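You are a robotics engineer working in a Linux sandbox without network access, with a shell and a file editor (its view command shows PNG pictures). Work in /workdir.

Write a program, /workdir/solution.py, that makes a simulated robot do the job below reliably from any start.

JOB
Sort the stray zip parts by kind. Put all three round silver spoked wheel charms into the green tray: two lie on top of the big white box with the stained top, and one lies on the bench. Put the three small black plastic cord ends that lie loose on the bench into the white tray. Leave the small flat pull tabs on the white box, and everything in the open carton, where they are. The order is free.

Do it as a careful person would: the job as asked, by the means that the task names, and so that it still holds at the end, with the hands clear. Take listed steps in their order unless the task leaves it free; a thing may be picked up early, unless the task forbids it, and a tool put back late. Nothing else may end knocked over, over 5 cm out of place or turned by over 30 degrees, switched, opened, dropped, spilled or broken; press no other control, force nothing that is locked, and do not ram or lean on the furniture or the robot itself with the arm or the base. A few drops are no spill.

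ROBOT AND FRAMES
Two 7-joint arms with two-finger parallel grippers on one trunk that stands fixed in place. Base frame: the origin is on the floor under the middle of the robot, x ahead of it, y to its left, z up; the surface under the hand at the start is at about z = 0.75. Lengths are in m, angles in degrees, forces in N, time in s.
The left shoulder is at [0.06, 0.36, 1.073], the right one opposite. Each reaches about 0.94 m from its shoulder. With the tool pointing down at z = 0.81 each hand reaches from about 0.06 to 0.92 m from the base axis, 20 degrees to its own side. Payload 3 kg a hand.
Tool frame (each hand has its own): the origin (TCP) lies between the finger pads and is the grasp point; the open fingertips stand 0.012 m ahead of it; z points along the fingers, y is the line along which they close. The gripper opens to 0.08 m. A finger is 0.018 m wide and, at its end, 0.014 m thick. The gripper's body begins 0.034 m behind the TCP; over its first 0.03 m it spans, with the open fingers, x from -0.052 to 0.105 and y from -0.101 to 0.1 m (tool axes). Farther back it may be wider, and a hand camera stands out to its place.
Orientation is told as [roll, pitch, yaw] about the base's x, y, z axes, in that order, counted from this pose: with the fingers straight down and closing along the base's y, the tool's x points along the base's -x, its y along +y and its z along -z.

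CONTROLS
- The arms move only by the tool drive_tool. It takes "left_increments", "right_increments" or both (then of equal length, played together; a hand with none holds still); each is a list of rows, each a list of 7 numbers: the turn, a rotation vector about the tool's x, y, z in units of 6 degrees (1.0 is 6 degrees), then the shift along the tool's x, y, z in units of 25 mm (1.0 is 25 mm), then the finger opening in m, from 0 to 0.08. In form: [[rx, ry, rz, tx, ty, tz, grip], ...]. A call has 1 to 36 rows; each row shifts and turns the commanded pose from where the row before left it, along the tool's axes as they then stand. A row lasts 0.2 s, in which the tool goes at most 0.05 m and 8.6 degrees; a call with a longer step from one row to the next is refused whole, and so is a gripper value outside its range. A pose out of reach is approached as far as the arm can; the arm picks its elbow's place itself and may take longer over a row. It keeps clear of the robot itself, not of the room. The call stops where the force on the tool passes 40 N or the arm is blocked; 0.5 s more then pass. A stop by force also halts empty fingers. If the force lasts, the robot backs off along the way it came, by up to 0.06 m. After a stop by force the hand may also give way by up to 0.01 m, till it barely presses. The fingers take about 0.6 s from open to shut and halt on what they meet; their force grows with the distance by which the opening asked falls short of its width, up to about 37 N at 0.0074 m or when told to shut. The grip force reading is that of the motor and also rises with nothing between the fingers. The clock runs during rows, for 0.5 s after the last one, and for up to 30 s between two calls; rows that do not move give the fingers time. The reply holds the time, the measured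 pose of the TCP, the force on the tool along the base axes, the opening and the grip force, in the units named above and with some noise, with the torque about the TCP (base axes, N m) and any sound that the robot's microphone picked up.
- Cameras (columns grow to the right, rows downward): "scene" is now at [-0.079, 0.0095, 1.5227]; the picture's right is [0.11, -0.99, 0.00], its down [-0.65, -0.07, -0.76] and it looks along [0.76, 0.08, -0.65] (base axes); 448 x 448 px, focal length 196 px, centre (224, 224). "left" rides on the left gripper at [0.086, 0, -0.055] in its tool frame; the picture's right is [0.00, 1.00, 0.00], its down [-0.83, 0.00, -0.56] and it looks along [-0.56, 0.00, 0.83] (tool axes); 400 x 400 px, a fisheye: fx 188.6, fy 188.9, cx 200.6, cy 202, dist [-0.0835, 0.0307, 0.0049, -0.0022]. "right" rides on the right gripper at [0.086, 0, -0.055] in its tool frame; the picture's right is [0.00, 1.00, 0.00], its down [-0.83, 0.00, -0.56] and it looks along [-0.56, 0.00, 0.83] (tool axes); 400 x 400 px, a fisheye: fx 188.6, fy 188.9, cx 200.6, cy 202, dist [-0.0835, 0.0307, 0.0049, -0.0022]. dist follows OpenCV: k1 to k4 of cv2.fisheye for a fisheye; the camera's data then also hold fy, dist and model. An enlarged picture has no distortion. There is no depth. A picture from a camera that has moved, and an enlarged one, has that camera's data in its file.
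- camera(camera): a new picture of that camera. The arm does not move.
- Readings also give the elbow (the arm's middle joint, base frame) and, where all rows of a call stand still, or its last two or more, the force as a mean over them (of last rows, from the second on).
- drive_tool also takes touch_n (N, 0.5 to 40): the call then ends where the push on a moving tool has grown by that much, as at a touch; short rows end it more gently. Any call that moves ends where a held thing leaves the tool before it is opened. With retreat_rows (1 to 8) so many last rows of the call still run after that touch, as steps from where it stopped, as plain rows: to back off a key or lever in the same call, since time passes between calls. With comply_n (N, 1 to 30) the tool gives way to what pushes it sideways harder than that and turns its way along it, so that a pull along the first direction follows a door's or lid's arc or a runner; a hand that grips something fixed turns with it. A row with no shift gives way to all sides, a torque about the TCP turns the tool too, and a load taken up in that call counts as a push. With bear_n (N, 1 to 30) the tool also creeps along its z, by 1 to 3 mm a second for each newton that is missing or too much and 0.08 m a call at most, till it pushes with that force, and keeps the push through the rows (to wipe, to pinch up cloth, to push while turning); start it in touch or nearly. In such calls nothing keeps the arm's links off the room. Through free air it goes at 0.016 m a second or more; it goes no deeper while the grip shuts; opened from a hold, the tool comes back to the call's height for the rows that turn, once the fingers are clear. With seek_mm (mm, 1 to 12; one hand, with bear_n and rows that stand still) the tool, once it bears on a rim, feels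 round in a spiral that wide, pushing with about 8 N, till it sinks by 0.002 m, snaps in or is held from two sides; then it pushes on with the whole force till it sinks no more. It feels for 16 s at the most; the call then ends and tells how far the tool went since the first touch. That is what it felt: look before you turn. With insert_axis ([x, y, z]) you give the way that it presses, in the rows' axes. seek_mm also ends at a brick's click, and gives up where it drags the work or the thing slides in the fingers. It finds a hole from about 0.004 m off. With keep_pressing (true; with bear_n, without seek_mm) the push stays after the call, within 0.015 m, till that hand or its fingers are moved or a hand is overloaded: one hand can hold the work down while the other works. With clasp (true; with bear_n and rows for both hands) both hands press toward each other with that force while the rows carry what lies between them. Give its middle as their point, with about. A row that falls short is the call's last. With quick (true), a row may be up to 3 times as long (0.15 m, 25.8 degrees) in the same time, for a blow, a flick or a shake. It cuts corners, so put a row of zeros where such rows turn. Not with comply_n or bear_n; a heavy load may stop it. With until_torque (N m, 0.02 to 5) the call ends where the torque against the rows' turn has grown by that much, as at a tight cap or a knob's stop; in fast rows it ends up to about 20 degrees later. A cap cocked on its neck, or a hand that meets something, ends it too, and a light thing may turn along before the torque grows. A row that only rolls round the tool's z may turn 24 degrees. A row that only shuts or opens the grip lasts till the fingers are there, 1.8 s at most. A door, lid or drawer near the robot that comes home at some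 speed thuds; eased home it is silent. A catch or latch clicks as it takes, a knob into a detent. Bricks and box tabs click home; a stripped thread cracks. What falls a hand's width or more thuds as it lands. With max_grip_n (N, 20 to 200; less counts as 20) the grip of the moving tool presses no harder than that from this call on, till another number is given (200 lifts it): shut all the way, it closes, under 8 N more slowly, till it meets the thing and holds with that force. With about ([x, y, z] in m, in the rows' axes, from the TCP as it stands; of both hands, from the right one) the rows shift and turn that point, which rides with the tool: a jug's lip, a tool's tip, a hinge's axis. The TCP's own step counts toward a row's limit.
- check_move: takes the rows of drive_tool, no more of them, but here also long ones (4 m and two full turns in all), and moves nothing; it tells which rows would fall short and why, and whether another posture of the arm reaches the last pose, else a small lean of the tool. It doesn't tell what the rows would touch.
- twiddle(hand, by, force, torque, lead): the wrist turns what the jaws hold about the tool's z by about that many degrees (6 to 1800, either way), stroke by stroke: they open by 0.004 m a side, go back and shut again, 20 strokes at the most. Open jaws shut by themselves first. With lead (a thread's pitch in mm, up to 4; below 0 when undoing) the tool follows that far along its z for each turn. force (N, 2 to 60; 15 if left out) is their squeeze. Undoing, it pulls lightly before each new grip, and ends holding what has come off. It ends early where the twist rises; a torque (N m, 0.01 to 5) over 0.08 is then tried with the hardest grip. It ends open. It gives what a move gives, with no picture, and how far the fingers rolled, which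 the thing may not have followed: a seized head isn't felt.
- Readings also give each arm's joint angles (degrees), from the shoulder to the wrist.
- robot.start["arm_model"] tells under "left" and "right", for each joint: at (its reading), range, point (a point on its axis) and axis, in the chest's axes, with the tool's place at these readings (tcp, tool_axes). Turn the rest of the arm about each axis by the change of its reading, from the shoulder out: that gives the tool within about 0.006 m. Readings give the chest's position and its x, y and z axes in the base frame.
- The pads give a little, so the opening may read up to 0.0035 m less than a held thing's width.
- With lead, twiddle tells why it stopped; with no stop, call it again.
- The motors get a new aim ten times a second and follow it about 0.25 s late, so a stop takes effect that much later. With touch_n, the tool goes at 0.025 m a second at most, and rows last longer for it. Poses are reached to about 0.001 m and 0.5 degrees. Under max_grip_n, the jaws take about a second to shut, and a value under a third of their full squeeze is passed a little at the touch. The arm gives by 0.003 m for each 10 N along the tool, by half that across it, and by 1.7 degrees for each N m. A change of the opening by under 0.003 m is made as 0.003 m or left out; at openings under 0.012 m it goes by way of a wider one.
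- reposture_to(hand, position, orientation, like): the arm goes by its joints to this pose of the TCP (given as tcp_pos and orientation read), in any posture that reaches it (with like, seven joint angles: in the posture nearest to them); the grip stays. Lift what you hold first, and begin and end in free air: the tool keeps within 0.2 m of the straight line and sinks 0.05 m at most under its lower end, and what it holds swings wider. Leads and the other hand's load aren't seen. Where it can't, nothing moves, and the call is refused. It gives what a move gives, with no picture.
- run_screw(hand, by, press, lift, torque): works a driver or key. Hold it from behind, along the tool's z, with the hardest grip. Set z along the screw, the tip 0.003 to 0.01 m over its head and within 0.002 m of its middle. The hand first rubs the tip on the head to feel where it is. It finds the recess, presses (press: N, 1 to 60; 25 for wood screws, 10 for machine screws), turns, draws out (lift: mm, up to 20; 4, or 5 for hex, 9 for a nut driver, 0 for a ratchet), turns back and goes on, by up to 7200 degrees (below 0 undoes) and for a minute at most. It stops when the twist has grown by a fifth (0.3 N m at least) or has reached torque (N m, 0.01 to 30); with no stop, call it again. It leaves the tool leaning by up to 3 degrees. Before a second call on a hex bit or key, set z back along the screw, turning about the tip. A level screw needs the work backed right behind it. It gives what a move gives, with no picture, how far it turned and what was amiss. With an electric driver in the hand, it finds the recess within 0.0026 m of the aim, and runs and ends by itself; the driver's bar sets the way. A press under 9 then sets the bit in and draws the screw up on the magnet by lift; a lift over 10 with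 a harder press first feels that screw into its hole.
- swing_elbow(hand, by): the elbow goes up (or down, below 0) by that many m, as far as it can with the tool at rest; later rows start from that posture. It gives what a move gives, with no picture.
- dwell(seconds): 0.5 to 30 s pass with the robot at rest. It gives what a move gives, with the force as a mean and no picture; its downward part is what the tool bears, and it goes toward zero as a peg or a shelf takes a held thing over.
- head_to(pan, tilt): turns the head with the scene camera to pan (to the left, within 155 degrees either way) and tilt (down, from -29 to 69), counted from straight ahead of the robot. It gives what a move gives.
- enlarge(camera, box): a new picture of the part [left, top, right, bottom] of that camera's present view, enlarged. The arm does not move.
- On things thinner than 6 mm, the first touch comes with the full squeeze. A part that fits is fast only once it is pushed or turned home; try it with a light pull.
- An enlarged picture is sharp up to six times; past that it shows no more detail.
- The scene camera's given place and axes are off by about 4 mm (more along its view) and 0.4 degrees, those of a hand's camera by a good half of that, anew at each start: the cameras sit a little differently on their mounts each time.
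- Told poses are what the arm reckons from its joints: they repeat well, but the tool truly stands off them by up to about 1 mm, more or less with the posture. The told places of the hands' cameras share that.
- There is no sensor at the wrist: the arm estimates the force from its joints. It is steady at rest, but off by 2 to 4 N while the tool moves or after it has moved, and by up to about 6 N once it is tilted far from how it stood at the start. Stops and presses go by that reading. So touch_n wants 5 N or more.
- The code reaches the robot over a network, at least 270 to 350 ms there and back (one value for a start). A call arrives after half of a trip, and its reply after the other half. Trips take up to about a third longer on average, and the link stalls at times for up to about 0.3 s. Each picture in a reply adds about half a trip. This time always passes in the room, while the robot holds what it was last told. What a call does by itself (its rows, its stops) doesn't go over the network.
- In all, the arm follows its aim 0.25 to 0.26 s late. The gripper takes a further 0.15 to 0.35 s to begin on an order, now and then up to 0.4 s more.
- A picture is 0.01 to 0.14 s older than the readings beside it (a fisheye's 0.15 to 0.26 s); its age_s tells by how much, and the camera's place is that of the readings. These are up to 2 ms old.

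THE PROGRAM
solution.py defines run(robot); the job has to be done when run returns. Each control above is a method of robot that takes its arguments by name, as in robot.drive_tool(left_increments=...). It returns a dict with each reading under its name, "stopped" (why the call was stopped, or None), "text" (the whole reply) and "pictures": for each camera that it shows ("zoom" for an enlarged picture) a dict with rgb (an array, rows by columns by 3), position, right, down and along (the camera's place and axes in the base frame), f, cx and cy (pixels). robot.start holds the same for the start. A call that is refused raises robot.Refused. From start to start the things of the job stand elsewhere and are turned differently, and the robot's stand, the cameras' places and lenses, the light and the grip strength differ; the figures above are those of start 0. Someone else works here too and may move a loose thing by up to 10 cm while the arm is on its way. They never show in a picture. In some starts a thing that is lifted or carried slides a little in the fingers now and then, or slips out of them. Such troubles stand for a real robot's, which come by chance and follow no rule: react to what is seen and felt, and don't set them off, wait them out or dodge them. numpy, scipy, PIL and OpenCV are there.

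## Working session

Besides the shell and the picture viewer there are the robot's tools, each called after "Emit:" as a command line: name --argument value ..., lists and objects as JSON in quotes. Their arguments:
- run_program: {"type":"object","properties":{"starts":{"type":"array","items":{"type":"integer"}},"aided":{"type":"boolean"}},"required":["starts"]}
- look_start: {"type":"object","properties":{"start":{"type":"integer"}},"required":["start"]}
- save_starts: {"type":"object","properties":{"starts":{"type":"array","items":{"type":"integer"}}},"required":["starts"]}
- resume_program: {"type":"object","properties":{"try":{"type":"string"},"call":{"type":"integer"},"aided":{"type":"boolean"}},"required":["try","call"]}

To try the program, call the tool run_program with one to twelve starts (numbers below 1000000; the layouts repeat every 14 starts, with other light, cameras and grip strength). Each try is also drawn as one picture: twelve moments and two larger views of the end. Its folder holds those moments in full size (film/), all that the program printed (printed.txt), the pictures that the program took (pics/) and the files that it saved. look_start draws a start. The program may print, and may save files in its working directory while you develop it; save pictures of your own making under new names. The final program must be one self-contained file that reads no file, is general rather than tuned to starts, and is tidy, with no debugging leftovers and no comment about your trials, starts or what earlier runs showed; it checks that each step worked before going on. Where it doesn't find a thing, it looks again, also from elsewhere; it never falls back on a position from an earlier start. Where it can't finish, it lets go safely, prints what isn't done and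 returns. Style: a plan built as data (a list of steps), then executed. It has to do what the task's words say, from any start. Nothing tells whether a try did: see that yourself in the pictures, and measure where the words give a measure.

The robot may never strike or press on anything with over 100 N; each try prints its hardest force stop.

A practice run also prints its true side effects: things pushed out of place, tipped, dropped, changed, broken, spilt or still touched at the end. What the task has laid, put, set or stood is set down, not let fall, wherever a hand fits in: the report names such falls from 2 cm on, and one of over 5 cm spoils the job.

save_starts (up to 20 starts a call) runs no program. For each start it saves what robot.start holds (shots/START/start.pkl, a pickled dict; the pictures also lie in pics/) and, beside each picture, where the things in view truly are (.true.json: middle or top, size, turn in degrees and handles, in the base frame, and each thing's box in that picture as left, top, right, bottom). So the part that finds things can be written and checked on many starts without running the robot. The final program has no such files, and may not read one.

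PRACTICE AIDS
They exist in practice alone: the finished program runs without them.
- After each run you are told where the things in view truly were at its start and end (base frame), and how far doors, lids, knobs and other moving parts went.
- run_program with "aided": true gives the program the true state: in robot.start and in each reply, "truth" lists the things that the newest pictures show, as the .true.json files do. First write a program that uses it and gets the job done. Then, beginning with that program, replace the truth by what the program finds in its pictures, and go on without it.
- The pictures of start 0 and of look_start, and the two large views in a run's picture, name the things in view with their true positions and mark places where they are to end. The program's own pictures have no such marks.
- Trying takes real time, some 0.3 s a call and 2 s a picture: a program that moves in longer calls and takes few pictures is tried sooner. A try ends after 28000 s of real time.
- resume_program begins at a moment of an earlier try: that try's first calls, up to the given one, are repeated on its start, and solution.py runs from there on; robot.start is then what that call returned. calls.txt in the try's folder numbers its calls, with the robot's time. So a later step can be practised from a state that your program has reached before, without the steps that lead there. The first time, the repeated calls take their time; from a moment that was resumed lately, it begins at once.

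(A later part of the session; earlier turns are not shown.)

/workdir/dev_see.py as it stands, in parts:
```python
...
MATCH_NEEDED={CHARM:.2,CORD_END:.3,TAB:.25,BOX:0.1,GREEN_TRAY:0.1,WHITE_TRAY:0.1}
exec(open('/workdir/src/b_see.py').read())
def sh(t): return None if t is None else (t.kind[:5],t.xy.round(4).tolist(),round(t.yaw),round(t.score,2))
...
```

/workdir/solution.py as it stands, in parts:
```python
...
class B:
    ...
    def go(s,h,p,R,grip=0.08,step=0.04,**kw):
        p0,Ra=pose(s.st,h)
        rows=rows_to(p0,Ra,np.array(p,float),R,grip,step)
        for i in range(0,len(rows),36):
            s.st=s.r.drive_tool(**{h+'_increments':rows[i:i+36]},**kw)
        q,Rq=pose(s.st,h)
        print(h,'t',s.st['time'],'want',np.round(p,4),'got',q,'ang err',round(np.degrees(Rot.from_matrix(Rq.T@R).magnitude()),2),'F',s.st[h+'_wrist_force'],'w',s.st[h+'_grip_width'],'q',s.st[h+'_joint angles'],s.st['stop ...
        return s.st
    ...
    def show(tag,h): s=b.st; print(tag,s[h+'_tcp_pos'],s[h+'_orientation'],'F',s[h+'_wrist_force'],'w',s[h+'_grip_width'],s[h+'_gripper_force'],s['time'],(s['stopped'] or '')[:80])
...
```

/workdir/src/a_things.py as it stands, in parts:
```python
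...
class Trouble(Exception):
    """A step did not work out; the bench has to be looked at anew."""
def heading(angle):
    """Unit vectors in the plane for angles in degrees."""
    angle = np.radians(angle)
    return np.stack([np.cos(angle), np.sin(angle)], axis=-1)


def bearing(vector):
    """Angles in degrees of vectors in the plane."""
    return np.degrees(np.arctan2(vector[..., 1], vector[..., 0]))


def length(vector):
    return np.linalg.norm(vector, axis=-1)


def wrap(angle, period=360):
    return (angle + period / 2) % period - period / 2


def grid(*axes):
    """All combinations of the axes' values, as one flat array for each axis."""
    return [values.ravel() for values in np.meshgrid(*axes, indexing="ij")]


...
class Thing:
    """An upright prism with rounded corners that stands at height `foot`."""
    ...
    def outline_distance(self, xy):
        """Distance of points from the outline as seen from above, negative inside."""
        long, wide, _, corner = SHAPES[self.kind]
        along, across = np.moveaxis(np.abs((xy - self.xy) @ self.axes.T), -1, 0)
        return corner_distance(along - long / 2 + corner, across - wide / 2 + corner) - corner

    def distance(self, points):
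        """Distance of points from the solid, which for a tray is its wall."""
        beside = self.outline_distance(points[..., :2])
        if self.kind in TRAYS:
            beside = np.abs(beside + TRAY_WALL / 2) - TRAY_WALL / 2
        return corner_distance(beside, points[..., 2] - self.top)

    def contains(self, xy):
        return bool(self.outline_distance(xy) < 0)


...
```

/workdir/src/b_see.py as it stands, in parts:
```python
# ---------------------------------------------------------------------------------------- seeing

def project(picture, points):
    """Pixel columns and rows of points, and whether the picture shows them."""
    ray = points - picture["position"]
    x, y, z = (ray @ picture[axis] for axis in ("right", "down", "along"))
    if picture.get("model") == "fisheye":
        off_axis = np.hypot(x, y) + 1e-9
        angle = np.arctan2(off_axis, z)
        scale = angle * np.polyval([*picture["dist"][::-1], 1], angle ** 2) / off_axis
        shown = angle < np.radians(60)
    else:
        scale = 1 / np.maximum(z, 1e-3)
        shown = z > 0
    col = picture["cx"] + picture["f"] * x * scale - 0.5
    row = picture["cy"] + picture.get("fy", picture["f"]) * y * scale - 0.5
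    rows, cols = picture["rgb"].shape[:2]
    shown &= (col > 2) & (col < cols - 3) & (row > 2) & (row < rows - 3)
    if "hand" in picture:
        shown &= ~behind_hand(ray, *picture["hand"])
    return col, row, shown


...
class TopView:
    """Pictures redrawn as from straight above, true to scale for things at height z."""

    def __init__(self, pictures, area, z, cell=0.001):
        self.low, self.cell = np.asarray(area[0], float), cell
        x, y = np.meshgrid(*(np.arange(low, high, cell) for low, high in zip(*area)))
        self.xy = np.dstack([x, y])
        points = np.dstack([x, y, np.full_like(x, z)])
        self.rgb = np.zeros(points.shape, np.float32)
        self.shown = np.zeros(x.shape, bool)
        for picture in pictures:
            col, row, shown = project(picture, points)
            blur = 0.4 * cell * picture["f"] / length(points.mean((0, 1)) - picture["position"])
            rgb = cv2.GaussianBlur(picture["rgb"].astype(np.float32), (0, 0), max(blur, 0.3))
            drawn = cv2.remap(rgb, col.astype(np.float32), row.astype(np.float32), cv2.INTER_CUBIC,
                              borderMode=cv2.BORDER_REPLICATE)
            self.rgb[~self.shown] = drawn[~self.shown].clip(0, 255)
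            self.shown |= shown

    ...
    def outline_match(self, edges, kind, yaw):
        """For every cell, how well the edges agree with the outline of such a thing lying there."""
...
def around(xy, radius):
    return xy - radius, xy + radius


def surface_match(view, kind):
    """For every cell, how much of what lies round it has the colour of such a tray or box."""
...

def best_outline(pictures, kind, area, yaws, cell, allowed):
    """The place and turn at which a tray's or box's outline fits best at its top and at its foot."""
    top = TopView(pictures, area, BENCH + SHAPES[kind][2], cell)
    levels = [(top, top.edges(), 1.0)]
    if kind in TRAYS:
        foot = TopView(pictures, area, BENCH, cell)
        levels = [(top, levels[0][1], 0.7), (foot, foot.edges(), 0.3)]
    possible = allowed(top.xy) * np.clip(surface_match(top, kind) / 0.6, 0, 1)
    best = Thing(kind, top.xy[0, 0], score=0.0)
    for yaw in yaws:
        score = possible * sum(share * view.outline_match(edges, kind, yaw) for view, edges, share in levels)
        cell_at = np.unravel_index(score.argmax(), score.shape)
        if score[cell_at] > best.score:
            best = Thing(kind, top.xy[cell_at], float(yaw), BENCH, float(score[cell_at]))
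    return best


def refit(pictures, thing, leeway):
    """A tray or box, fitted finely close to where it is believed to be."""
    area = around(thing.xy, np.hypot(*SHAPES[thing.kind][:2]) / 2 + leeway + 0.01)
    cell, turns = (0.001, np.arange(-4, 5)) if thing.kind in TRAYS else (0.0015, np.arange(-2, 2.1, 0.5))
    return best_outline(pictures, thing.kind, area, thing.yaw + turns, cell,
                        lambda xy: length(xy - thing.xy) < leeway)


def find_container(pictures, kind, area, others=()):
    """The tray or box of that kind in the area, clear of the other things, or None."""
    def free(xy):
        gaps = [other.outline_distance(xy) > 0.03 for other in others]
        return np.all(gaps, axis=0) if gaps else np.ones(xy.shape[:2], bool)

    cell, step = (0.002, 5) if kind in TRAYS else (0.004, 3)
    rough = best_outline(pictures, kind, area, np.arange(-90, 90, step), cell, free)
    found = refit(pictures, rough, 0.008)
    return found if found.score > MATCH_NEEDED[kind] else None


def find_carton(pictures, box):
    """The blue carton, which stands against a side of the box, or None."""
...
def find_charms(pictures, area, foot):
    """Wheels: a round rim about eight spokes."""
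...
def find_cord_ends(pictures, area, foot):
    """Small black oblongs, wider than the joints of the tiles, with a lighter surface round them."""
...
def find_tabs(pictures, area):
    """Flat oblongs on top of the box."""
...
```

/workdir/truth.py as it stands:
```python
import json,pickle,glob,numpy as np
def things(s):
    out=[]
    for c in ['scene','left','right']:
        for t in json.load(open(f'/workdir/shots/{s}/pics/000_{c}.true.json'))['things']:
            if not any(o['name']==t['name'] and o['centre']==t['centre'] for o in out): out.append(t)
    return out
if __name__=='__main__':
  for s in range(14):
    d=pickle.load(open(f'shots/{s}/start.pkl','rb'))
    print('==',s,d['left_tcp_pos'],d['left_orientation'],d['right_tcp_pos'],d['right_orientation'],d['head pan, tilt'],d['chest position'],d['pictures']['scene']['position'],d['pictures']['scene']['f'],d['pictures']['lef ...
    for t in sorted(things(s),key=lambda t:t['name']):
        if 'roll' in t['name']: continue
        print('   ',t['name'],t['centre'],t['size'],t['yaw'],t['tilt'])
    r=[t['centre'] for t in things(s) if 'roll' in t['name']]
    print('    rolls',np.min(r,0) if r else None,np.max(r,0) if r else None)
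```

```bash
cd /workdir; python3 - <<'E'
s=open('src/b_see.py').read()
a=s.index('def best_outline'); b=s.index('def refit')
s=s[:a]+'''def best_outline(pictures, kind, area, yaws, cell, allowed):
    """The place and turn at which a box's top fits best, or a tray's rim and foot."""
    view = TopView(pictures, area, BENCH + SHAPES[kind][2], cell)
    edges = view.edges()
    if kind in TRAYS:
        edges = 0.7 * edges + 0.3 * TopView(pictures, area, BENCH, cell).edges()
    possible = allowed(view.xy) * np.clip(surface_match(view, kind) / 0.6, 0, 1)
    best = Thing(kind, view.xy[0, 0], score=0.0)
    for yaw in yaws:
        score = possible * view.outline_match(edges, kind, yaw)
        place = np.unravel_index(score.argmax(), score.shape)
        if score[place] > best.score:
            best = Thing(kind, view.xy[place], float(yaw), BENCH, float(score[place]))
    return best


'''+s[b:]
s=s.replace("cell, step = (0.002, 5) if kind in TRAYS else (0.004, 3)","cell, step = (0.0025, 6) if kind in TRAYS else (0.005, 3)")
s=s.replace('''# ---------------------------------------------------------------------------------------- seeing
''','''# ---------------------------------------------------------------------------------------- seeing

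MATCH_NEEDED = {CHARM: 0.45, CORD_END: 0.5, TAB: 0.45, GREEN_TRAY: 0.55, WHITE_TRAY: 0.55, BOX: 0.5}
CAMERA_ON_HAND = np.array([0.086, 0.0, -0.055])
FINGERTIP = 0.012  # how far the fingertips stand ahead of the TCP

''')
open('src/b_see.py','w').write(s)
E
cat > src/c_scene.py <<'E'
@dataclass
class Scene:
    """Where the things are believed to be."""
    box: Thing
    carton: Thing
    trays: dict
    parts: list = field(default_factory=list)
    tabs: list = field(default_factory=list)
    bumps: list = field(default_factory=list)

    def things(self, without=()):
        every = [self.box, self.carton, *self.trays.values(), *self.parts, *self.tabs, *self.bumps]
        return [thing for thing in every if thing not in without]

    def in_its_tray(self, part):
        return part.foot < BOX_TOP and self.trays[GOALS[part.kind]].contains(part.xy)

    def strays(self):
        return [part for part in self.parts if not self.in_its_tray(part)]

    def count(self, kind):
        return sum(part.kind == kind for part in self.parts)

    def hidden(self, xy, eye):
        """Whether the box or the carton stands on this spot of the bench, or between it and the eye."""
        line = np.linspace([*xy, BENCH + 0.004], eye, 200)
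        return any(solid.distance(line).min() < 0.002 for solid in (self.box, self.carton))

    def move_box(self, box):
        """Takes over a better place for the box, and shifts what lies on it or stands against it."""
        for thing in [self.carton, *self.tabs, *(part for part in self.parts if part.foot == BOX_TOP)]:
            thing.xy = box.xy + (thing.xy - self.box.xy) @ self.box.axes.T @ box.axes
            thing.yaw += box.yaw - self.box.yaw
        self.box = box

    def find_on_box(self, pictures):
        """The charms on the box; the tabs beside them are noted."""
        area = around(self.box.xy, 0.18)
        charms = [charm for charm in find_charms(pictures, area, BOX_TOP) if self.box.contains(charm.xy)]
        tabs = [tab for tab in find_tabs(pictures, area) if self.box.outline_distance(tab.xy) < -0.01]
        tabs += [old for old in self.tabs if all(length(old.xy - tab.xy) > 0.01 for tab in tabs)]
        self.tabs = [tab for tab in tabs if all(length(tab.xy - charm.xy) > 0.021 for charm in charms)]
        return charms

    def find_on_bench(self, pictures, area):
        """The charms and cord ends on the bench and in the trays."""
        eye = pictures[0]["position"]
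        charms = find_charms(pictures, area, BENCH)
        cord_ends = [cord_end for cord_end in find_cord_ends(pictures, area, BENCH)
                     if all(length(cord_end.xy - charm.xy) > 0.014 for charm in charms)]
        parts = [part for part in charms + cord_ends if not self.hidden(part.xy, eye)]
        for part in parts:
            if any(tray.contains(part.xy) for tray in self.trays.values()):
                part.xy = part.xy + (eye[:2] - part.xy) * TRAY_FLOOR / (eye[2] - part.top)
                part.foot += TRAY_FLOOR
        return parts

    def follow(self, found):
        """Matches found parts with known ones, adds the new ones, and returns the parts seen."""
        seen = []
        for reach in (0.025, 0.13):
            pairs = [(length(new.xy - old.xy), i, old) for i, new in enumerate(found) for old in self.parts
                     if new.kind == old.kind and (new.foot == BOX_TOP) == (old.foot == BOX_TOP)]
            taken = set()
            for gap, i, old in sorted(pairs, key=lambda pair: pair[0]):
                if gap < reach and i not in taken and old not in seen:
                    old.xy, old.yaw, old.foot = found[i].xy, found[i].yaw, found[i].foot
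                    seen.append(old)
                    taken.add(i)
            found = [new for i, new in enumerate(found) if i not in taken]
        for new in sorted(found, key=lambda part: -part.score):
            if self.count(new.kind) < PARTS_OF_A_KIND:
                self.parts.append(new)
                seen.append(new)
        return seen


E
cat > src/d_plan.py <<'E'
# ---------------------------------------------------------------------------------------- poses
# A pose is [x, y, z, yaw, tilt]. The jaws always close along a level line, square to the heading
# `yaw`. The fingers lean toward that heading by `tilt`; the hand's camera rides on the other side.

SIDES = {"left": 1, "right": -1}
SHOULDERS = {hand: np.array([0.06, 0.36 * side, 1.073]) for hand, side in SIDES.items()}
UPPER_ARM, FOREARM, FOREARM_KINK = 0.3266, 0.3928, 12.1
WRIST_BEHIND, WRIST_ASIDE, WRIST_RADIUS = 0.2068, 0.088, 0.056
STRETCH = UPPER_ARM + FOREARM - 0.003
WRIST_TURNS = np.arange(-192, 97, 6)  # what the last joint may do, within its range
WRIST_BEND_LEAST = -22
FINGER_HALF_WIDTH, FINGER_THICKNESS, WIDEST = 0.009, 0.014, 0.08
MOST_TILT = 40
UP = np.array([0, 0, 1.0, 0, 0])

HAND_POINTS = np.array(
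    [[x, y, z] for x in (-0.02, 0.02) for y in np.linspace(-0.098, 0.098, 15) for z in (-0.037, -0.09)]
    + [[x, y, z] for x in (0.067, 0.086, 0.105) for y in (-0.02, 0, 0.02) for z in (-0.036, -0.075)])


def tool_axes(poses):
    """Matrices whose columns are the tool's x, y and z."""
    (cos, sin), (upright, lean) = (np.moveaxis(heading(poses[..., i]), -1, 0) for i in (3, 4))
    rows = [[-upright * cos, -sin, lean * cos], [-upright * sin, cos, lean * sin], [-lean, 0 * cos, -upright]]
    return np.moveaxis(np.array(rows), (0, 1), (-2, -1))


def placed(poses, points):
    """Points of the tool frame in the base frame, for each pose."""
    return poses[..., None, :3] + points @ np.swapaxes(tool_axes(poses), -1, -2)


def backed_off(pose, distance):
    return pose - distance * np.r_[tool_axes(pose)[:, 2], 0, 0]


def finger_points(opening):
    """Points on both fingers, which thicken toward the hand."""
    return np.array([[x, side * (opening / 2 + y), z]
                     for z, thick in ((FINGERTIP, FINGER_THICKNESS), (0.003, 0.015), (-0.008, 0.017),
                                      (-0.019, 0.023), (-0.03, 0.027))
                     for x in (-FINGER_HALF_WIDTH, 0, FINGER_HALF_WIDTH)
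                     for y in (0, thick / 2, thick) for side in (-1, 1)])


def arm_shape(hand, poses):
    """The distance from shoulder to wrist, the wrist's bend, and centres of balls that cover the wrist."""
    along = tool_axes(poses)[..., 2]
    last_joint = poses[..., :3] - WRIST_BEHIND * along
    aside = np.cross(along, np.cross(SHOULDERS[hand] - last_joint, along))
    aside /= length(aside)[..., None]
    wrist = last_joint + WRIST_ASIDE * aside
    stretch = length(SHOULDERS[hand] - wrist)
    back = (SHOULDERS[hand] - wrist) / stretch[..., None]
    at_wrist = np.arccos(np.clip((stretch ** 2 + FOREARM ** 2 - UPPER_ARM ** 2) / (2 * stretch * FOREARM), -1, 1))
    outward = -(along[..., :2] * back[..., :2]).sum(-1) / length(back[..., :2])
    bend = 90 - FOREARM_KINK - np.degrees(np.arcsin(back[..., 2]) + at_wrist + np.arcsin(outward))
    balls = [wrist + sideways * np.cross(along, aside) + up_arm * back
             for sideways in (-0.06, 0, 0.06) for up_arm in (0, 0.08)]
    return stretch, bend, np.stack([*balls, last_joint, last_joint + 0.07 * along], axis=-2)


def in_reach(hand, poses):
    stretch, bend, _ = arm_shape(hand, poses)
    return (stretch < STRETCH) & (bend > WRIST_BEND_LEAST)


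def clearance(points, things):
    """For each set of points, its least distance from the things, as far as that is under 0.1 m."""
    gap = np.full(points.shape[:-2], 0.1)
    if points.size:
        low, high = points.reshape(-1, 3).min(0), points.reshape(-1, 3).max(0)
        for thing in things:
            if thing.top > low[2] - 0.1 and thing.outline_distance((low + high)[:2] / 2) < length(high - low) / 2 + 0.1:
                gap = np.minimum(gap, thing.distance(points).min(-1))
    return gap


def body_clearance(hand, poses, scene):
    """The least distance of the gripper's body, its camera and the wrist from the things and the bench."""
    points = placed(poses, HAND_POINTS)
    return np.min([clearance(points, scene.things()), points[..., 2].min(-1) - BENCH,
                   clearance(arm_shape(hand, poses)[2], [scene.box, scene.carton]) - WRIST_RADIUS], axis=0)


def shortfall(gap, wanted):
    """0 where the gap is as wide as wanted, 1 where it is nil, and rising steeply in an overlap."""
    return np.maximum(1 - gap / wanted, 0) ** 2


def wrist_yaws(hand, xy):
    """The yaws that the wrist can take at this place."""
    return bearing(xy - SHOULDERS[hand][:2]) + SIDES[hand] * WRIST_TURNS


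def standing_on(xy, z, yaws, tilts, ahead=0.0, aside=0.0):
    """Poses with the fingertips' lowest edge at height z, and the spot xy `ahead` of and `aside` from its middle."""
    upright, lean = heading(np.abs(tilts)).T
    forward = np.where(tilts < 0, -1, 1) * (FINGERTIP * lean - FINGER_HALF_WIDTH * upright + ahead)
    at = xy - forward[:, None] * heading(yaws) - (aside + 0 * yaws)[:, None] * heading(yaws + 90)
    return np.column_stack([at, z + FINGERTIP * upright + FINGER_HALF_WIDTH * lean, yaws, tilts])


@dataclass
class Move:
    """A pose at which to work, with the jaws' opening and the cost of working there."""
    pose: np.ndarray
    opening: float
    cost: float
    shift: np.ndarray = None


@dataclass
class Load:
    """A part between the fingers, with its outline in the tool frame."""
    part: Thing
    points: np.ndarray
    tilt: float
    width: float


def load_of(part, pose, width):
    long, wide = SHAPES[part.kind][:2]
    outline = part.xy + heading(np.arange(0, 360, 30)) * [long / 2, wide / 2] @ part.axes
    points = np.array([[*xy, z] for xy in outline for z in (part.foot, part.top)])
    return Load(part, (points - pose[:3]) @ tool_axes(pose), pose[4], width)


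def cheapest(poses, costs, opening):
    """The cheapest of the poses as a Move, or None if all costs are infinite."""
    if not np.isfinite(costs).any():
        return None
    return Move(poses[costs.argmin()], opening, float(costs.min()))


def best_of(moves):
    return min((move for move in moves if move), key=lambda move: move.cost, default=None)


def plan_grasp(scene, hand, part, yaw_now):
    """The best pose from which this hand can pinch the part where it lies, or None."""
    long, wide, height, _ = SHAPES[part.kind]
    yaws, tilts = grid(wrist_yaws(hand, part.xy), np.arange(-MOST_TILT, MOST_TILT + 1, 2))
    slope = np.tan(np.radians(np.abs(tilts))) + 1e-6
    pad_middle = (np.minimum(height / 2 / slope, 2 * FINGER_HALF_WIDTH) - height / 2 * slope) / 2
    poses = standing_on(part.xy, part.foot, yaws, tilts, pad_middle)
    askew = np.abs(wrap(yaws - part.yaw, 180))
    if part.kind == CHARM:
        ways = [(long + 0.016, 0 * askew), (long + 0.009, 0 * askew + 3)]
    else:
        ways = [(wide + 0.018, (askew / 10) ** 2), (wide + 0.011, (askew / 10) ** 2 + 3),
                (long + 0.012, ((90 - askew) / 5) ** 2 + 12)]
    others = scene.things(without=[part, scene.box] if part.foot == BOX_TOP else [part])
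    moves = []
    for opening, costs in ways:
        usable = in_reach(hand, poses) & (costs < 16)
        tried = poses[usable]
        body = body_clearance(hand, tried, scene)
        fingers = clearance(placed(tried, finger_points(opening)), others)
        costs = (costs[usable] + np.abs(tried[:, 4]) / 8 + np.abs(tried[:, 3] - yaw_now) / 200
                 + 10 * shortfall(body, 0.025) + 10 * shortfall(fingers, 0.01))
        moves.append(cheapest(tried, np.where((body > 0.01) & (fingers > -0.002), costs, np.inf), opening))
    return best_of(moves)


def plan_slide(scene, hand, charm, yaw_now):
    """A way to press one fingertip on a charm on the box and slide it to where it is easier to pinch."""
    others = scene.things(without=[charm, scene.box])

    def awkwardness(xy):
        far = length(xy - SHOULDERS[hand][:2]) - 0.86
        return np.maximum(far, 0) + np.maximum(0.125 - scene.carton.outline_distance(xy), 0)

    ways, spans = grid(np.arange(0, 360, 5), np.arange(0.02, 0.085, 0.01))
    shifts = spans[:, None] * heading(ways)
    tracks = charm.xy + shifts[:, None] * np.linspace(0, 1, 13)[1:, None]
    gaps = np.min([thing.outline_distance(tracks).min(1) for thing in others], axis=0) - SHAPES[CHARM][0] / 2
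    gains = awkwardness(charm.xy) - awkwardness(tracks[:, -1]) - 0.1 * spans - 0.04 * shortfall(gaps, 0.008)
    gains[scene.box.outline_distance(tracks[:, -1]) > -0.018] = 0

    yaws, tilts, fingers = grid(wrist_yaws(hand, charm.xy), np.arange(-50, 51, 2), [-1, 1])
    inward = SHOULDERS[hand][:2] - charm.xy
    starts = standing_on(charm.xy + 0.005 * inward / length(inward), charm.top, yaws, tilts,
                         aside=fingers * (WIDEST + FINGER_THICKNESS) / 2)
    starts = starts[in_reach(hand, starts) & (np.abs(tilts) >= 10)]
    for i in np.argsort(-gains)[:40]:
        if gains[i] < 0.004:
            break
        along = starts[:, None] + np.linspace(0, 1, 4)[:, None] * np.r_[shifts[i], 0, 0, 0]
        along = along[in_reach(hand, along).all(1)]
        body = body_clearance(hand, along, scene).min(1)
        tips = clearance(placed(along, finger_points(WIDEST)), others).min(1)
        costs = np.abs(along[:, 0, 4]) / 8 + np.abs(along[:, 0, 3] - yaw_now) / 200 + 10 * shortfall(body, 0.025)
        move = cheapest(along[:, 0], np.where((body > 0.007) & (tips > 0.001), costs, np.inf), WIDEST)
        if move:
            move.shift = shifts[i]
            return move
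    return None


def plan_release(scene, hand, load, tray, yaw_now):
    """The best pose at which to let go of the load in the tray or, without a tray, on free bench."""
    if tray:
        along, across = grid([-0.03, -0.015, 0, 0.015, 0.03], [-0.018, -0.009, 0, 0.009, 0.018])
        spots, floor = tray.xy + np.column_stack([along, across]) @ tray.axes, BENCH + TRAY_FLOOR
        spot_costs = np.abs(across) / 0.018 - 2 * np.abs(along) / 0.03
        yaws = wrist_yaws(hand, tray.xy)
        yaws = np.unique(np.round(yaws - wrap(yaws - tray.yaw, 15), 3))[1:-1]
    else:
        spots, floor = np.column_stack(grid(np.arange(0.44, 0.63, 0.06), np.arange(-0.12, 0.13, 0.06))), BENCH
        spot_costs = np.array([np.inf if any(tray.outline_distance(spot) < 0.04 for tray in scene.trays.values())
                               else length(spot - spots.mean(0)) / 0.05 for spot in spots])
        yaws = wrist_yaws(hand, spots.mean(0))[3:-3:3]
    spot, yaws, tilts = grid(np.arange(len(spots)), yaws, np.arange(-36, 37, 6))
    opening = load.width + 0.008
    poses = np.column_stack([np.zeros((len(spot), 3)), yaws, tilts])
    held, fingers = placed(poses, load.points), placed(poses, finger_points(opening))
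    poses[:, :2] = spots[spot] - held.mean(1)[:, :2]
    poses[:, 2] = floor - np.minimum(held[..., 2].min(1), fingers[..., 2].min(1))
    usable = in_reach(hand, poses) & (np.abs(tilts - load.tilt) <= 45)
    poses, spot = poses[usable], spot[usable]
    held = placed(poses, load.points)
    low = np.concatenate([held, placed(poses, finger_points(opening))], axis=1)
    parts = [part for part in scene.parts if part is not load.part]
    walls = clearance(low, scene.things(without=scene.parts))
    body = body_clearance(hand, poses, scene)
    costs = (spot_costs[spot] + np.abs(poses[:, 4] - load.tilt) / 15 + np.abs(poses[:, 3] - yaw_now) / 100
             + np.maximum(-arm_shape(hand, poses)[1], 0) / 6 + 10 * shortfall(body, 0.02) + 20 * shortfall(walls, 0.009)
             + 4 * shortfall(clearance(low, parts), 0.004 if load.part.kind == CHARM else 0.015))
    return cheapest(poses, np.where((body > 0.008) & (walls > 0.003), costs, np.inf), opening)


def plan_route(scene, hand, start, goal, opening, load):
    """Poses from start to goal that keep over everything; a load is carried no higher than need be."""
    count = int(max(length((goal - start)[:3]) / 0.03, length((goal - start)[3:]) / 7.5)) + 2
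    route = np.linspace(start, goal, count)
    points = finger_points(opening)
    if load:
        route[:, 2] = min(start[2], goal[2])
        points = np.vstack([points, load.points])
    lifts = np.arange(0, 0.26, 0.01)
    tried = route[:, None] + lifts[:, None] * UP
    gap = np.minimum(body_clearance(hand, tried, scene),
                     clearance(placed(tried, points), scene.things(without=[load.part] if load else [])))
    needed = route[:, 2] + np.where(gap < 0.022, lifts + 0.01, 0).max(1)
    needed[[0, -1]] = np.maximum(needed[[0, -1]], [start[2], goal[2]])
    steps = np.arange(count)
    ramped = needed - 0.025 * np.maximum(np.abs(steps[:, None] - steps) - 1, 0)
    route[:, 2] = np.maximum(ramped.max(1), route[:, 2]) if load else np.where(needed > route[:, 2], needed, route[:, 2])
    return [*route, goal]


E
cat > src/e_job.py <<'E'
# ---------------------------------------------------------------------------------------- moving

GRIP_FORCE = 25
LEVEL_AXES = np.diag([-1.0, 1.0, -1.0])  # the tool's axes at roll, pitch and yaw 0


class Arm:
    """One arm, with its latest readings and what it holds."""

    def __init__(self, robot, hand):
        self.robot, self.hand = robot, hand
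        self.reading = robot.start
        self.grip = self.width
        self.load = None

    def read(self, name):
        return self.reading[f"{self.hand}_{name}"]

    @property
    def width(self):
        return float(np.clip(self.read("grip_width"), 0, WIDEST))

    @property
    def axes(self):
        return Rotation.from_euler("xyz", self.read("orientation"), degrees=True).as_matrix() @ LEVEL_AXES

    @property
    def pose(self):
        at, axes = np.array(self.read("tcp_pos")), self.axes
        by_joint = bearing(at[:2] - SHOULDERS[self.hand][:2]) + SIDES[self.hand] * self.read("joint angles")[6]
        yaw = by_joint + wrap(bearing(axes[:2, 1]) - 90 - by_joint)
        return np.r_[at, yaw, np.degrees(np.arctan2(axes[:2, 2] @ heading(yaw), -axes[2, 2]))]

    def send(self, rows, **options):
        """Plays rows and returns why they were stopped, or None. Notices a load that has slipped out."""
        for first in range(0, len(rows), 36):
            increments = {f"{self.hand}_increments": rows[first:first + 36]}
            self.reading = self.robot.drive_tool(**increments, max_grip_n=GRIP_FORCE, **options)
            if self.load and self.width < 0.5 * SHAPES[CORD_END][1]:
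                kind, self.load = self.load.part.kind, None
                raise Trouble(f"the {kind} slipped out of the {self.hand} hand")
            if self.reading["stopped"]:
                return self.reading["stopped"]
        return None

    def drive(self, poses, stride=0.035, **options):
        """Goes through the poses in straight lines; returns why it was stopped, or None."""
        rows, last, axes = [], self.pose, self.axes
        for goal in poses:
            count = int(max(length((goal - last)[:3]) / stride, length((goal - last)[3:]) / 7.6)) + 1
            for pose in np.linspace(last, goal, count + 1)[1:]:
                turn = Rotation.from_matrix(axes.T @ tool_axes(pose)).as_rotvec(degrees=True)
                turn *= min(1, 8.5 / (length(turn) + 1e-9))
                rows.append(np.r_[turn / 6, (pose - last)[:3] @ axes / 0.025, self.grip].tolist())
                last, axes = pose, axes @ Rotation.from_rotvec(turn, degrees=True).as_matrix()
        return self.send(rows, **options)

    def go(self, *poses, stride=0.035):
        """Goes through the poses, and makes sure that it has arrived."""
        for _ in range(3):
            stopped = self.drive(poses, stride)
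            if stopped:
                raise Trouble(f"the {self.hand} arm was {stopped}")
            miss = self.pose - poses[-1]
            if length(miss[:3]) < 0.003 and length(miss[3:]) < 2:
                return
            poses = poses[-1:]
        raise Trouble(f"the {self.hand} arm did not get where it was sent")

    def lower_onto(self, pose):
        """Sinks toward the pose until it touches; returns by how much it stands higher than the pose."""
        if not self.drive([pose + 0.005 * UP], 0.005, touch_n=8):
            if not self.drive([pose - 0.005 * UP], 0.001, touch_n=5):
                self.drive([pose])
        return self.pose[2] - pose[2]

    def set_jaws(self, opening):
        self.grip = float(opening)
        self.send([[0.0] * 6 + [self.grip]] * 2)

    def picture(self):
        self.reading = self.robot.camera(camera=self.hand)
        return {**self.reading["pictures"][self.hand], "hand": (self.axes, self.width, bool(self.load))}


# ---------------------------------------------------------------------------------------- the job

REST = {hand: np.array([0.40, 0.42 * side, 1.18, 0, 0]) for hand, side in SIDES.items()}
WORK_AREA = (np.array([0.34, -0.50]), np.array([1.12, 0.50]))
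NEAR_AREA = (np.array([0.34, -0.50]), np.array([0.84, 0.50]))
CLOSE_UPS = [(0.54, 0.0), (0.54, -0.31), (0.54, 0.31), (0.90, -0.16), (0.90, 0.17)]
HEAD_POSES = [(0, 43), (12, 50), (-12, 36)]
SEARCH_SPOTS = [(0.44, 0.32), (0.66, 0.32), (0.66, 0.08), (0.44, 0.08)]  # for the left hand; mirrored for the right
LOOK_FROM, HOVER = 0.06, 0.035
MOST_ROUNDS = 14


@dataclass
class Step:
    """One line of the plan: `action` names the method of Job that carries it out."""
    action: str
    hand: str
    part: Thing


class Job:
    def __init__(self, robot):
        self.robot = robot
        self.arms = {hand: Arm(robot, hand) for hand in SIDES}
        self.scene = None
        self.bumps = []

    # ------------------------------------------------------------------ looking

    def survey(self, attempt):
        """Finds everything anew with the head camera, and with the hands' cameras what it does not show."""
        for arm in self.arms.values():
            self.rest(arm)
        pictures = self.head_pictures(*HEAD_POSES[attempt % len(HEAD_POSES)])
        box = find_container(pictures, BOX, WORK_AREA)
        carton = box and find_carton(pictures, box)
        green = carton and find_container(pictures, GREEN_TRAY, NEAR_AREA, [box, carton])
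        white = green and find_container(pictures, WHITE_TRAY, NEAR_AREA, [box, carton, green])
        if not white:
            raise Trouble("the box, the carton and the two trays are not all to be seen")
        self.scene = Scene(box, carton, {GREEN_TRAY: green, WHITE_TRAY: white}, bumps=self.bumps)
        self.scene.follow(self.scene.find_on_box(pictures) + self.scene.find_on_bench(pictures, NEAR_AREA))
        if not self.scene.strays() and not self.all_found():
            self.search()

    def all_found(self):
        return all(self.scene.count(kind) == PARTS_OF_A_KIND for kind in GOALS)

    def head_pictures(self, pan, tilt):
        """Enlarged pictures that cover the work area, then the whole view."""
        self.robot.head_to(pan=pan, tilt=tilt)
        whole = self.robot.camera(camera="scene")["pictures"]["scene"]
        pictures = []
        for spot in CLOSE_UPS:
            point = np.array([*spot, BENCH + 0.03])
            col, row, _ = project(whole, point)
            half = 0.2 * whole["f"] / ((point - whole["position"]) @ whole["along"])
            box = np.clip([col - half, row - half, col + half, row + half], 0, len(whole["rgb"]))
            pictures.append(self.robot.enlarge(camera="scene", box=box.astype(int).tolist())["pictures"]["zoom"])
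        return pictures + [whole]

    def search(self):
        """Looks into the trays, over the box and over the bench from close by, until every part is found."""
        spots = [(tray.xy, BENCH) for tray in self.scene.trays.values()]
        spots.append((self.scene.box.xy - [0.1, 0], BOX_TOP))
        spots += [(np.array(spot) * [1, side], BENCH) for side in SIDES.values() for spot in SEARCH_SPOTS]
        for xy, floor in spots:
            if self.all_found():
                break
            arm = self.use("left" if xy[1] > 0 else "right")
            self.travel(arm, np.r_[xy, floor + 0.12, 0, 0])
            self.look(arm, xy, floor)

    def look(self, arm, xy, floor):
        """Brings the scene up to date round a spot of the bench or box; returns the things seen."""
        scene, pictures = self.scene, [arm.picture()]
        if floor == BOX_TOP:
            box = refit(pictures, scene.box, 0.025)
            if box.score > MATCH_NEEDED[BOX]:
                scene.move_box(box)
            return scene.follow(scene.find_on_box(pictures))
        seen = []
        for kind, tray in scene.trays.items():
            if tray.outline_distance(xy) < 0.1:
                others = [scene.box, scene.carton, *(other for other in scene.trays.values() if other is not tray)]
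                found = find_container(pictures, kind, around(tray.xy, 0.19), others)
                if found:
                    tray.xy, tray.yaw = found.xy, found.yaw
                    seen.append(tray)
        return seen + scene.follow(scene.find_on_bench(pictures, around(xy, 0.15)))

    def aim(self, arm, target, planner):
        """Brings the hand before the target and looks, until a move planned anew agrees with where the hand is."""
        move, extra = planner(), 0.0
        for _ in range(6):
            if not move:
                raise Trouble(f"the {arm.hand} hand has no clear way to the {target.kind}")
            if not arm.load:
                arm.grip = move.opening
            expected = target.xy
            self.travel(arm, backed_off(move.pose, LOOK_FROM + extra) + extra * UP)
            if target not in self.look(arm, target.xy, target.foot):
                if extra > 0.04:
                    break
                extra += 0.03
                continue
            move = planner()
            if move and length(target.xy - expected) < 0.03:
                return move
            extra = 0.0
        raise Trouble(f"the {target.kind} is not where it was")

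    # ------------------------------------------------------------------ getting about

    def travel(self, arm, goal):
        opening = max(arm.width, arm.grip)
        arm.go(*plan_route(self.scene, arm.hand, arm.pose, goal, opening, arm.load))

    def rest(self, arm):
        """Takes the hand up and out of the way."""
        pose, goal = arm.pose, REST[arm.hand]
        if length((pose - goal)[:3]) > 0.02:
            arm.go(pose + max(BOX_TOP + 0.12 - pose[2], 0) * UP, goal)

    def use(self, hand):
        """The arm of that hand, once the other one is out of its way."""
        for other in self.arms.values():
            if other.hand != hand:
                self.rest(other)
        return self.arms[hand]

    def come_down(self, arm, move, tolerance):
        """Lowers the hand to the move's pose, and backs off if it meets something on the way."""
        above = move.pose + HOVER * UP
        if not arm.load:
            arm.grip = move.opening
        if length((arm.pose - above)[3:]) > 15:
            self.travel(arm, above)
        else:
            arm.go(above)
        high = arm.lower_onto(move.pose)
        if high > tolerance:
            arm.go(arm.pose + HOVER * UP)
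            raise Trouble(f"the {arm.hand} hand met something {high * 1000:.0f} mm above its aim")

    # ------------------------------------------------------------------ the plan's actions

    def slide_closer(self, hand, charm):
        arm = self.use(hand)

        def grasp():
            return plan_grasp(self.scene, hand, charm, arm.pose[3])

        for _ in range(5):
            move = self.aim(arm, charm, lambda: grasp() or plan_slide(self.scene, hand, charm, arm.pose[3]))
            if move.shift is None:
                return
            self.come_down(arm, move, 0.003)
            pressing = np.r_[move.pose[:2], arm.pose[2] - 0.0015, move.pose[3:]]
            arm.drive([pressing, pressing + np.r_[move.shift, 0, 0, 0]], 0.004)
            arm.go(arm.pose + HOVER * UP)
            charm.xy = charm.xy + move.shift
        raise Trouble("the wheel charm does not come within reach")

    def pick_up(self, hand, part):
        arm = self.use(hand)
        move = self.aim(arm, part, lambda: plan_grasp(self.scene, hand, part, arm.pose[3]))
        self.come_down(arm, move, 0.7 * SHAPES[part.kind][2])
        arm.set_jaws(0)
        long, wide = SHAPES[part.kind][:2]
        if not wide - 0.004 < arm.width < long + 0.003:
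            arm.set_jaws(move.opening)
            arm.go(arm.pose + HOVER * UP)
            raise Trouble(f"the jaws did not close on the {part.kind}")
        arm.load = load_of(part, arm.pose, arm.width)
        self.scene.parts.remove(part)
        arm.go(arm.pose + HOVER * UP, stride=0.012)

    def put_in_tray(self, hand, part):
        arm, tray = self.arms[hand], self.scene.trays[GOALS[part.kind]]
        self.release(arm, self.aim(arm, tray, lambda: plan_release(self.scene, hand, arm.load, tray, arm.pose[3])))

    def put_on_bench(self, hand, part):
        arm = self.arms[hand]
        move = plan_release(self.scene, hand, arm.load, None, arm.pose[3])
        if not move:
            raise Trouble(f"there is no free spot on the bench for the {part.kind}")
        self.travel(arm, move.pose + HOVER * UP)
        self.release(arm, move)

    def release(self, arm, move):
        self.come_down(arm, move, 0.012)
        load, arm.load = arm.load, None
        arm.set_jaws(move.opening)
        rested = placed(arm.pose, load.points)
        load.part.xy, load.part.foot = rested.mean(0)[:2], BENCH + TRAY_FLOOR
        self.scene.parts.append(load.part)
        arm.go(arm.pose + (HOVER + 0.01) * UP, stride=0.015)

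    # ------------------------------------------------------------------ planning and running

    def steps_for(self, part):
        """The cheapest steps that take one part to its tray, or at least to where the other hand gets it."""
        scene, choices = self.scene, []
        for hand in SIDES:
            actions, move = ["pick_up"], plan_grasp(scene, hand, part, 0)
            if not move and part.foot == BOX_TOP:
                actions, move = ["slide_closer", "pick_up"], plan_slide(scene, hand, part, 0)
            if not move:
                continue
            load = load_of(part, move.pose, SHAPES[part.kind][1])
            release = plan_release(scene, hand, load, scene.trays[GOALS[part.kind]], move.pose[3])
            actions.append("put_in_tray" if release else "put_on_bench")
            cost = move.cost + 20 * len(actions) + (release.cost if release else 100)
            choices.append((cost, [Step(action, hand, part) for action in actions]))
        return min(choices, key=lambda choice: choice[0], default=(0, []))[1]

    def make_plan(self):
        """The list of steps: the charms first, as they can be pinched from any side, and near ones before far ones."""
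        chains = [steps for steps in map(self.steps_for, self.scene.strays()) if steps]
        chains.sort(key=lambda steps: (steps[0].part.kind != CHARM, steps[0].part.foot, steps[0].hand, steps[0].part.xy[0]))
        return [step for steps in chains for step in steps]

    def execute(self, plan):
        for step in plan:
            print(f"{step.action}: {step.part.kind}, {step.hand} hand")
            getattr(self, step.action)(step.hand, step.part)

    def empty_hands(self):
        """Sets down whatever is still held."""
        for arm in self.arms.values():
            if arm.load:
                try:
                    self.put_on_bench(arm.hand, arm.load.part)
                except (Trouble, self.robot.Refused) as trouble:
                    print(trouble)

    def run(self):
        for attempt in range(MOST_ROUNDS):
            try:
                self.survey(attempt)
                if self.all_found() and not self.scene.strays():
                    print("done: the charms are in the green tray and the cord ends in the white tray")
                    break
                self.execute(self.make_plan())
            except (Trouble, self.robot.Refused) as trouble:
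                print(trouble)
                self.empty_hands()
        for arm in self.arms.values():
            self.rest(arm)


def run(robot):
    Job(robot).run()
E
cat > shim.py <<'E'


# ---- DEV SHIM
import pickle as _pk, time as _tm
_LOG=[]; _T={}
def _sh(t): return (t.kind[:5]+t.kind[-1],*np.round(t.xy,4).tolist(),round(t.yaw),round(t.foot,3),round(t.score,2))
class _R:
    def __init__(s,r): s.r=r; s.start=r.start; s.Refused=r.Refused; s.last=r.start; s.n=0
    def __getattr__(s,n):
        f=getattr(s.r,n)
        def g(**k):
            o=f(**k); s.last=o; s.n+=1
            if n=='drive_tool':
                h='left' if 'left_increments' in k else 'right'
                print('   #%d t%.1f'%(s.n,o['time']),h[0],len(k[h+'_increments']),'T' if 'touch_n' in k else '-',o[h+'_tcp_pos'],o[h+'_orientation'],'w',o[h+'_grip_width'],'F',o[h+'_wrist_force'],'q',[round(x) for x in o[h+'_joint angles']],(o['stopped'] or '')[:110])
            if n in('camera','enlarge'): _T.setdefault('acc',[]).extend(o.get('truth') or [])
            return o
        return g
_hp=Job.head_pictures
def _hp2(s,*a):
    _T['acc']=[]; p=_hp(s,*a); _LOG.append(dict(kind='survey',pictures=p,truth=_T['acc'],n=s.robot.n)); return p
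Job.head_pictures=_hp2
_sv=Job.survey
def _sv2(s,a):
    t=_tm.process_time(); _sv(s,a); print('  SURVEY %.1fs'%(_tm.process_time()-t),[_sh(t) for t in s.scene.things()])
Job.survey=_sv2
_pic=Arm.picture
def _pic2(s):
    _T['acc']=[]; p=_pic(s); _LOG.append(dict(kind='hand',hand=s.hand,pictures=[p],truth=_T['acc'],n=s.robot.n,pose=s.pose)); return p
Arm.picture=_pic2
_lk=Job.look
def _lk2(s,arm,xy,floor):
    import copy
    sc=_pk.dumps([(t.kind,t.xy,t.yaw,t.foot) for t in s.scene.things()])
    t=_tm.process_time(); r=_lk(s,arm,xy,floor); _LOG[-1].update(xy=xy,floor=floor,scene=sc)
    print('  LOOK #%d %.1fs'%(s.robot.n,_tm.process_time()-t),np.round(xy,4),[_sh(t) for t in r]); return r
Job.look=_lk2
_cd=Job.come_down
def _cd2(s,arm,move,tol):
    print('  MOVE',np.round(move.pose,4).tolist(),round(move.opening,4),round(move.cost,2),move.shift); return _cd(s,arm,move,tol)
Job.come_down=_cd2
def run(robot):
    try: Job(_R(robot)).run()
    finally: _pk.dump(_LOG,open('log.pkl','wb')); print('CPU',_tm.process_time())
E
cat > build.sh <<'E'
#!/bin/bash
cd /workdir; cat src/[a-e]_*.py > main.py
if [ "$1" = final ]; then cp main.py solution.py; else cat main.py shim.py > solution.py; fi
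E
chmod +x build.sh; ./build.sh
cat > dev_plan.py <<'E'
import time,pickle,sys
from main import *
from truth import things
EXTRA={1:[(.892,-.026)],4:[(.905,-.127)],8:[(.911,.058)]}
SHIFT={4:(.05,0),10:(0,-.05),11:(0,-.05),12:(.05,-.05)}
def scene_of(s):
    sh=np.array(SHIFT.get(s,(0,0))); T=things(s)
    box=Thing(BOX,np.array([.871,-.049])+sh,-3); cart=Thing(CARTON,box.xy+np.array([.058,-.291])@box.axes,-3)
    tr={k:Thing(k,np.array(t['centre'][:2]),t['yaw']) for t in T for k in TRAYS if t['name']==k.split()[0]+' sorting tray'}
    parts=[Thing(t['name'],np.array(t['centre'][:2]),t['yaw'],BOX_TOP if t['centre'][2]>.8 else BENCH) for t in T if t['name'] in GOALS]+[Thing(CHARM,np.array(c),0,BOX_TOP) for c in EXTRA.get(s,[])]
    tabs=[Thing(TAB,np.array([x,y])+sh,a,BOX_TOP) for x,y,a in[(.904,-.117,-165),(.9,-.143,61),(.841,-.168,-20)]]
    return Scene(box,cart,tr,parts,tabs)
if __name__=='__main__':
  for s in map(int,sys.argv[1:]):
    j=Job.__new__(Job); j.scene=sc=scene_of(s); t0=time.time(); plan=j.make_plan(); print('==',s,round(time.time()-t0,1),'s',len(sc.parts),'parts',sum(p.action=='pick_up' for p in plan))
    for st in plan:
        p=st.part
        if st.action=='slide_closer':
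            for i in range(4):
                if plan_grasp(sc,st.hand,p,0): break
                m=plan_slide(sc,st.hand,p,0)
                if not m: print('  NO SLIDE'); break
                print('  slide',p.xy.round(3),m.pose[3:].round(),m.shift.round(3),round(m.cost,1),body_clearance(st.hand,m.pose,sc).round(3)); p.xy=p.xy+m.shift
        if st.action=='pick_up':
            m=plan_grasp(sc,st.hand,p,0); ld=load_of(p,m.pose,SHAPES[p.kind][1]); sc.parts.remove(p)
            print('  ',st.hand[0],p.kind[:4],p.xy.round(3),m.pose[3:].round(),round(m.opening,3),round(m.cost,1),end=' -> ')
        if st.action.startswith('put'):
            tr=sc.trays[GOALS[p.kind]]; r=plan_release(sc,st.hand,ld,tr,m.pose[3]); p.xy=placed(r.pose,ld.points).mean(0)[:2]; p.foot=.754; sc.parts.append(p)
            print(st.action[4:6],((p.xy-tr.xy)@tr.axes.T).round(3),r.pose[3:].round(),round(r.cost,1))
E
python3 dev_plan.py 0 4 6
```

```text
== 0 8.7 s 6 parts 6
   r whee [0.52  0.259] [11.  0.] 0.049 0.1 -> in [-0.015  0.   ] [0. 6.] -0.1
  slide [0.899 0.001] [-173.  -32.] [-0.06  0.  ] 4.9 0.038
   l whee [0.839 0.001] [-151.  -32.] 0.049 5.5 -> in [-0.03 -0.  ] [-135.   -6.] 1.4
   r whee [ 0.835 -0.05 ] [ 4. 10.] 0.049 1.3 -> in [0.03 0.  ] [45.  0.] 3.3
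   l cord [0.602 0.198] [25.  0.] 0.027 0.3 -> in [-0.03 -0.  ] [-14.   0.] -1.6
   l cord [ 0.609 -0.048] [17.  0.] 0.027 0.1 -> in [0.03 0.  ] [-14.   0.] -1.7
   r cord [ 0.631 -0.005] [-22.   0.] 0.027 0.1 -> in [0. 0.] [-29.   0.] 0.4
== 4 10.6 s 6 parts 6
   r whee [ 0.703 -0.082] [-1.  0.] 0.049 0.1 -> in [0.015 0.   ] [-26.   6.] -0.0
   l whee [0.867 0.007] [-18.  26.] 0.049 4.1 -> in [-0.03 -0.  ] [-71.   0.] 1.8
  slide [ 0.905 -0.127] [39. 18.] [-0.04   0.057] 3.8 0.016
   r whee [ 0.865 -0.07 ] [ 2. 18.] 0.049 2.3 -> in [0.    0.018] [19. -6.] 3.2
   r cord [0.59  0.077] [82.  0.] 0.027 0.4 -> in [-0.03 -0.  ] [75.  0.] -1.9
   r cord [0.611 0.003] [63.  0.] 0.027 0.5 -> in [0.03 0.  ] [75.  0.] -1.9
   r cord [0.627 0.042] [23.  0.] 0.027 0.1 -> in [0. 0.] [75.  0.] 1.1
== 6 10.3 s 6 parts 5
   r whee [0.632 0.088] [2. 0.] 0.049 0.0 -> in [-0.015  0.   ] [26.  6.] -0.0
   r whee [ 0.779 -0.104] [-46.   0.] 0.049 0.2 -> in [0.03 0.  ] [-19.   0.] 3.3
   r cord [ 0.52  -0.013] [55.  0.] 0.027 0.3 -> in [-0.03 -0.  ] [57.  0.] -2.0
   r cord [0.533 0.103] [80.  0.] 0.027 0.6 -> in [0.03 0.  ] [57.  0.] -1.8
   r cord [0.559 0.068] [71.  0.] 0.027 0.4 -> in [0. 0.] [57.  0.] 0.7
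```

```bash
cd /workdir; python3 - <<'E'
s=open('src/d_plan.py').read()
a=s.index('def finger_points'); b=s.index('def arm_shape')
s=s[:a]+'''def finger_points(opening):
    """Points on both fingers, which thicken toward the hand."""
    x, outward, back, side = grid([-1, 0, 1], [0, 0.5, 1], [0, 0.009, 0.021, 0.032, 0.044], [-1, 1])
    y = side * (opening / 2 + outward * (FINGER_THICKNESS + 0.25 * back))
    return np.column_stack([x * FINGER_HALF_WIDTH, y, FINGERTIP - back])


'''+s[b:]
s=s.replace('''    opening = load.width + 0.008
''','').replace("finger_points(opening))\n    poses[:, :2]","finger_points(load.width))\n    poses[:, :2]").replace("low = np.concatenate([held, placed(poses, finger_points(opening))], axis=1)","low = np.concatenate([held, placed(poses, finger_points(load.width))], axis=1)").replace("(walls > 0.003), costs, np.inf), opening)","(walls > 0.004), costs, np.inf), load.width + 0.007)")
s=s.replace("20 * shortfall(walls, 0.009)","10 * shortfall(walls, 0.009)")
open('src/d_plan.py','w').write(s)
E
./build.sh; python3 - <<'E'
from dev_plan import *
sc=scene_of(6); ch=[p for p in sc.parts if p.xy[0]>.9][0]; hand='right'
print([sc.carton.outline_distance(ch.xy), sc.carton.xy])
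yaws, tilts, fingers = grid(wrist_yaws(hand, ch.xy), np.arange(-50, 51, 2), [-1, 1])
inward = SHOULDERS[hand][:2] - ch.xy
for off in (.005,.008):
  for sh in [(0,0),(-.006,.03),(-.009,.05),(-.012,.07)]:
    st = standing_on(ch.xy + off * inward / length(inward), ch.top, yaws, tilts, aside=fingers * .047)
    al=st[:,None]+np.array([0,1])[:,None]*np.r_[sh,0,0,0]
    ok=in_reach(hand,al).all(1); al=al[ok]; b=body_clearance(hand,al,sc).min(1)
    tips = clearance(placed(al, finger_points(WIDEST)), sc.things([ch,sc.box])).min(1)
    i=np.argsort(-np.minimum(b,tips*10))[:3]
    print(off,sh,[(al[k,0,3:].round().tolist(),int(fingers[ok][k]),round(b[k],4).item(),round(tips[k],4).item()) for k in i])
E
```

```text
[np.float64(0.05606087277751792), array([ 0.91369075, -0.34263668])]
0.005 (0, 0) [([181.0, -50.0], 1, 0.0003, 0.0223), ([187.0, -44.0], 1, -0.0031, 0.0245), ([187.0, -46.0], 1, -0.0033, 0.0239)]
0.005 (-0.006, 0.03) [([187.0, -48.0], 1, -0.0035, 0.0127), ([193.0, -42.0], 1, -0.0059, 0.013), ([187.0, -50.0], 1, -0.006, 0.0124)]
0.005 (-0.009, 0.05) [([193.0, -46.0], 1, -0.0064, 0.0138), ([199.0, -42.0], 1, -0.0081, 0.0152), ([199.0, -44.0], 1, -0.0085, 0.0149)]
0.005 (-0.012, 0.07) [([199.0, -44.0], 1, -0.0085, 0.0219), ([205.0, -40.0], 1, -0.0092, 0.0231), ([205.0, -42.0], 1, -0.0097, 0.0224)]
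0.008 (0, 0) [([181.0, -48.0], 1, -0.0005, 0.0215), ([181.0, -50.0], 1, -0.0005, 0.0208), ([187.0, -42.0], 1, -0.0038, 0.0237)]
0.008 (-0.006, 0.03) [([187.0, -44.0], 1, -0.004, 0.0111), ([187.0, -46.0], 1, -0.0041, 0.0108), ([187.0, -48.0], 1, -0.0043, 0.0105)]
0.008 (-0.009, 0.05) [([187.0, -48.0], 1, -0.0043, 0.0106), ([187.0, -50.0], 1, -0.0056, 0.0103), ([193.0, -44.0], 1, -0.007, 0.0119)]
0.008 (-0.012, 0.07) [([193.0, -46.0], 1, -0.0073, 0.0211), ([199.0, -42.0], 1, -0.009, 0.0217), ([199.0, -44.0], 1, -0.0094, 0.0211)]
```

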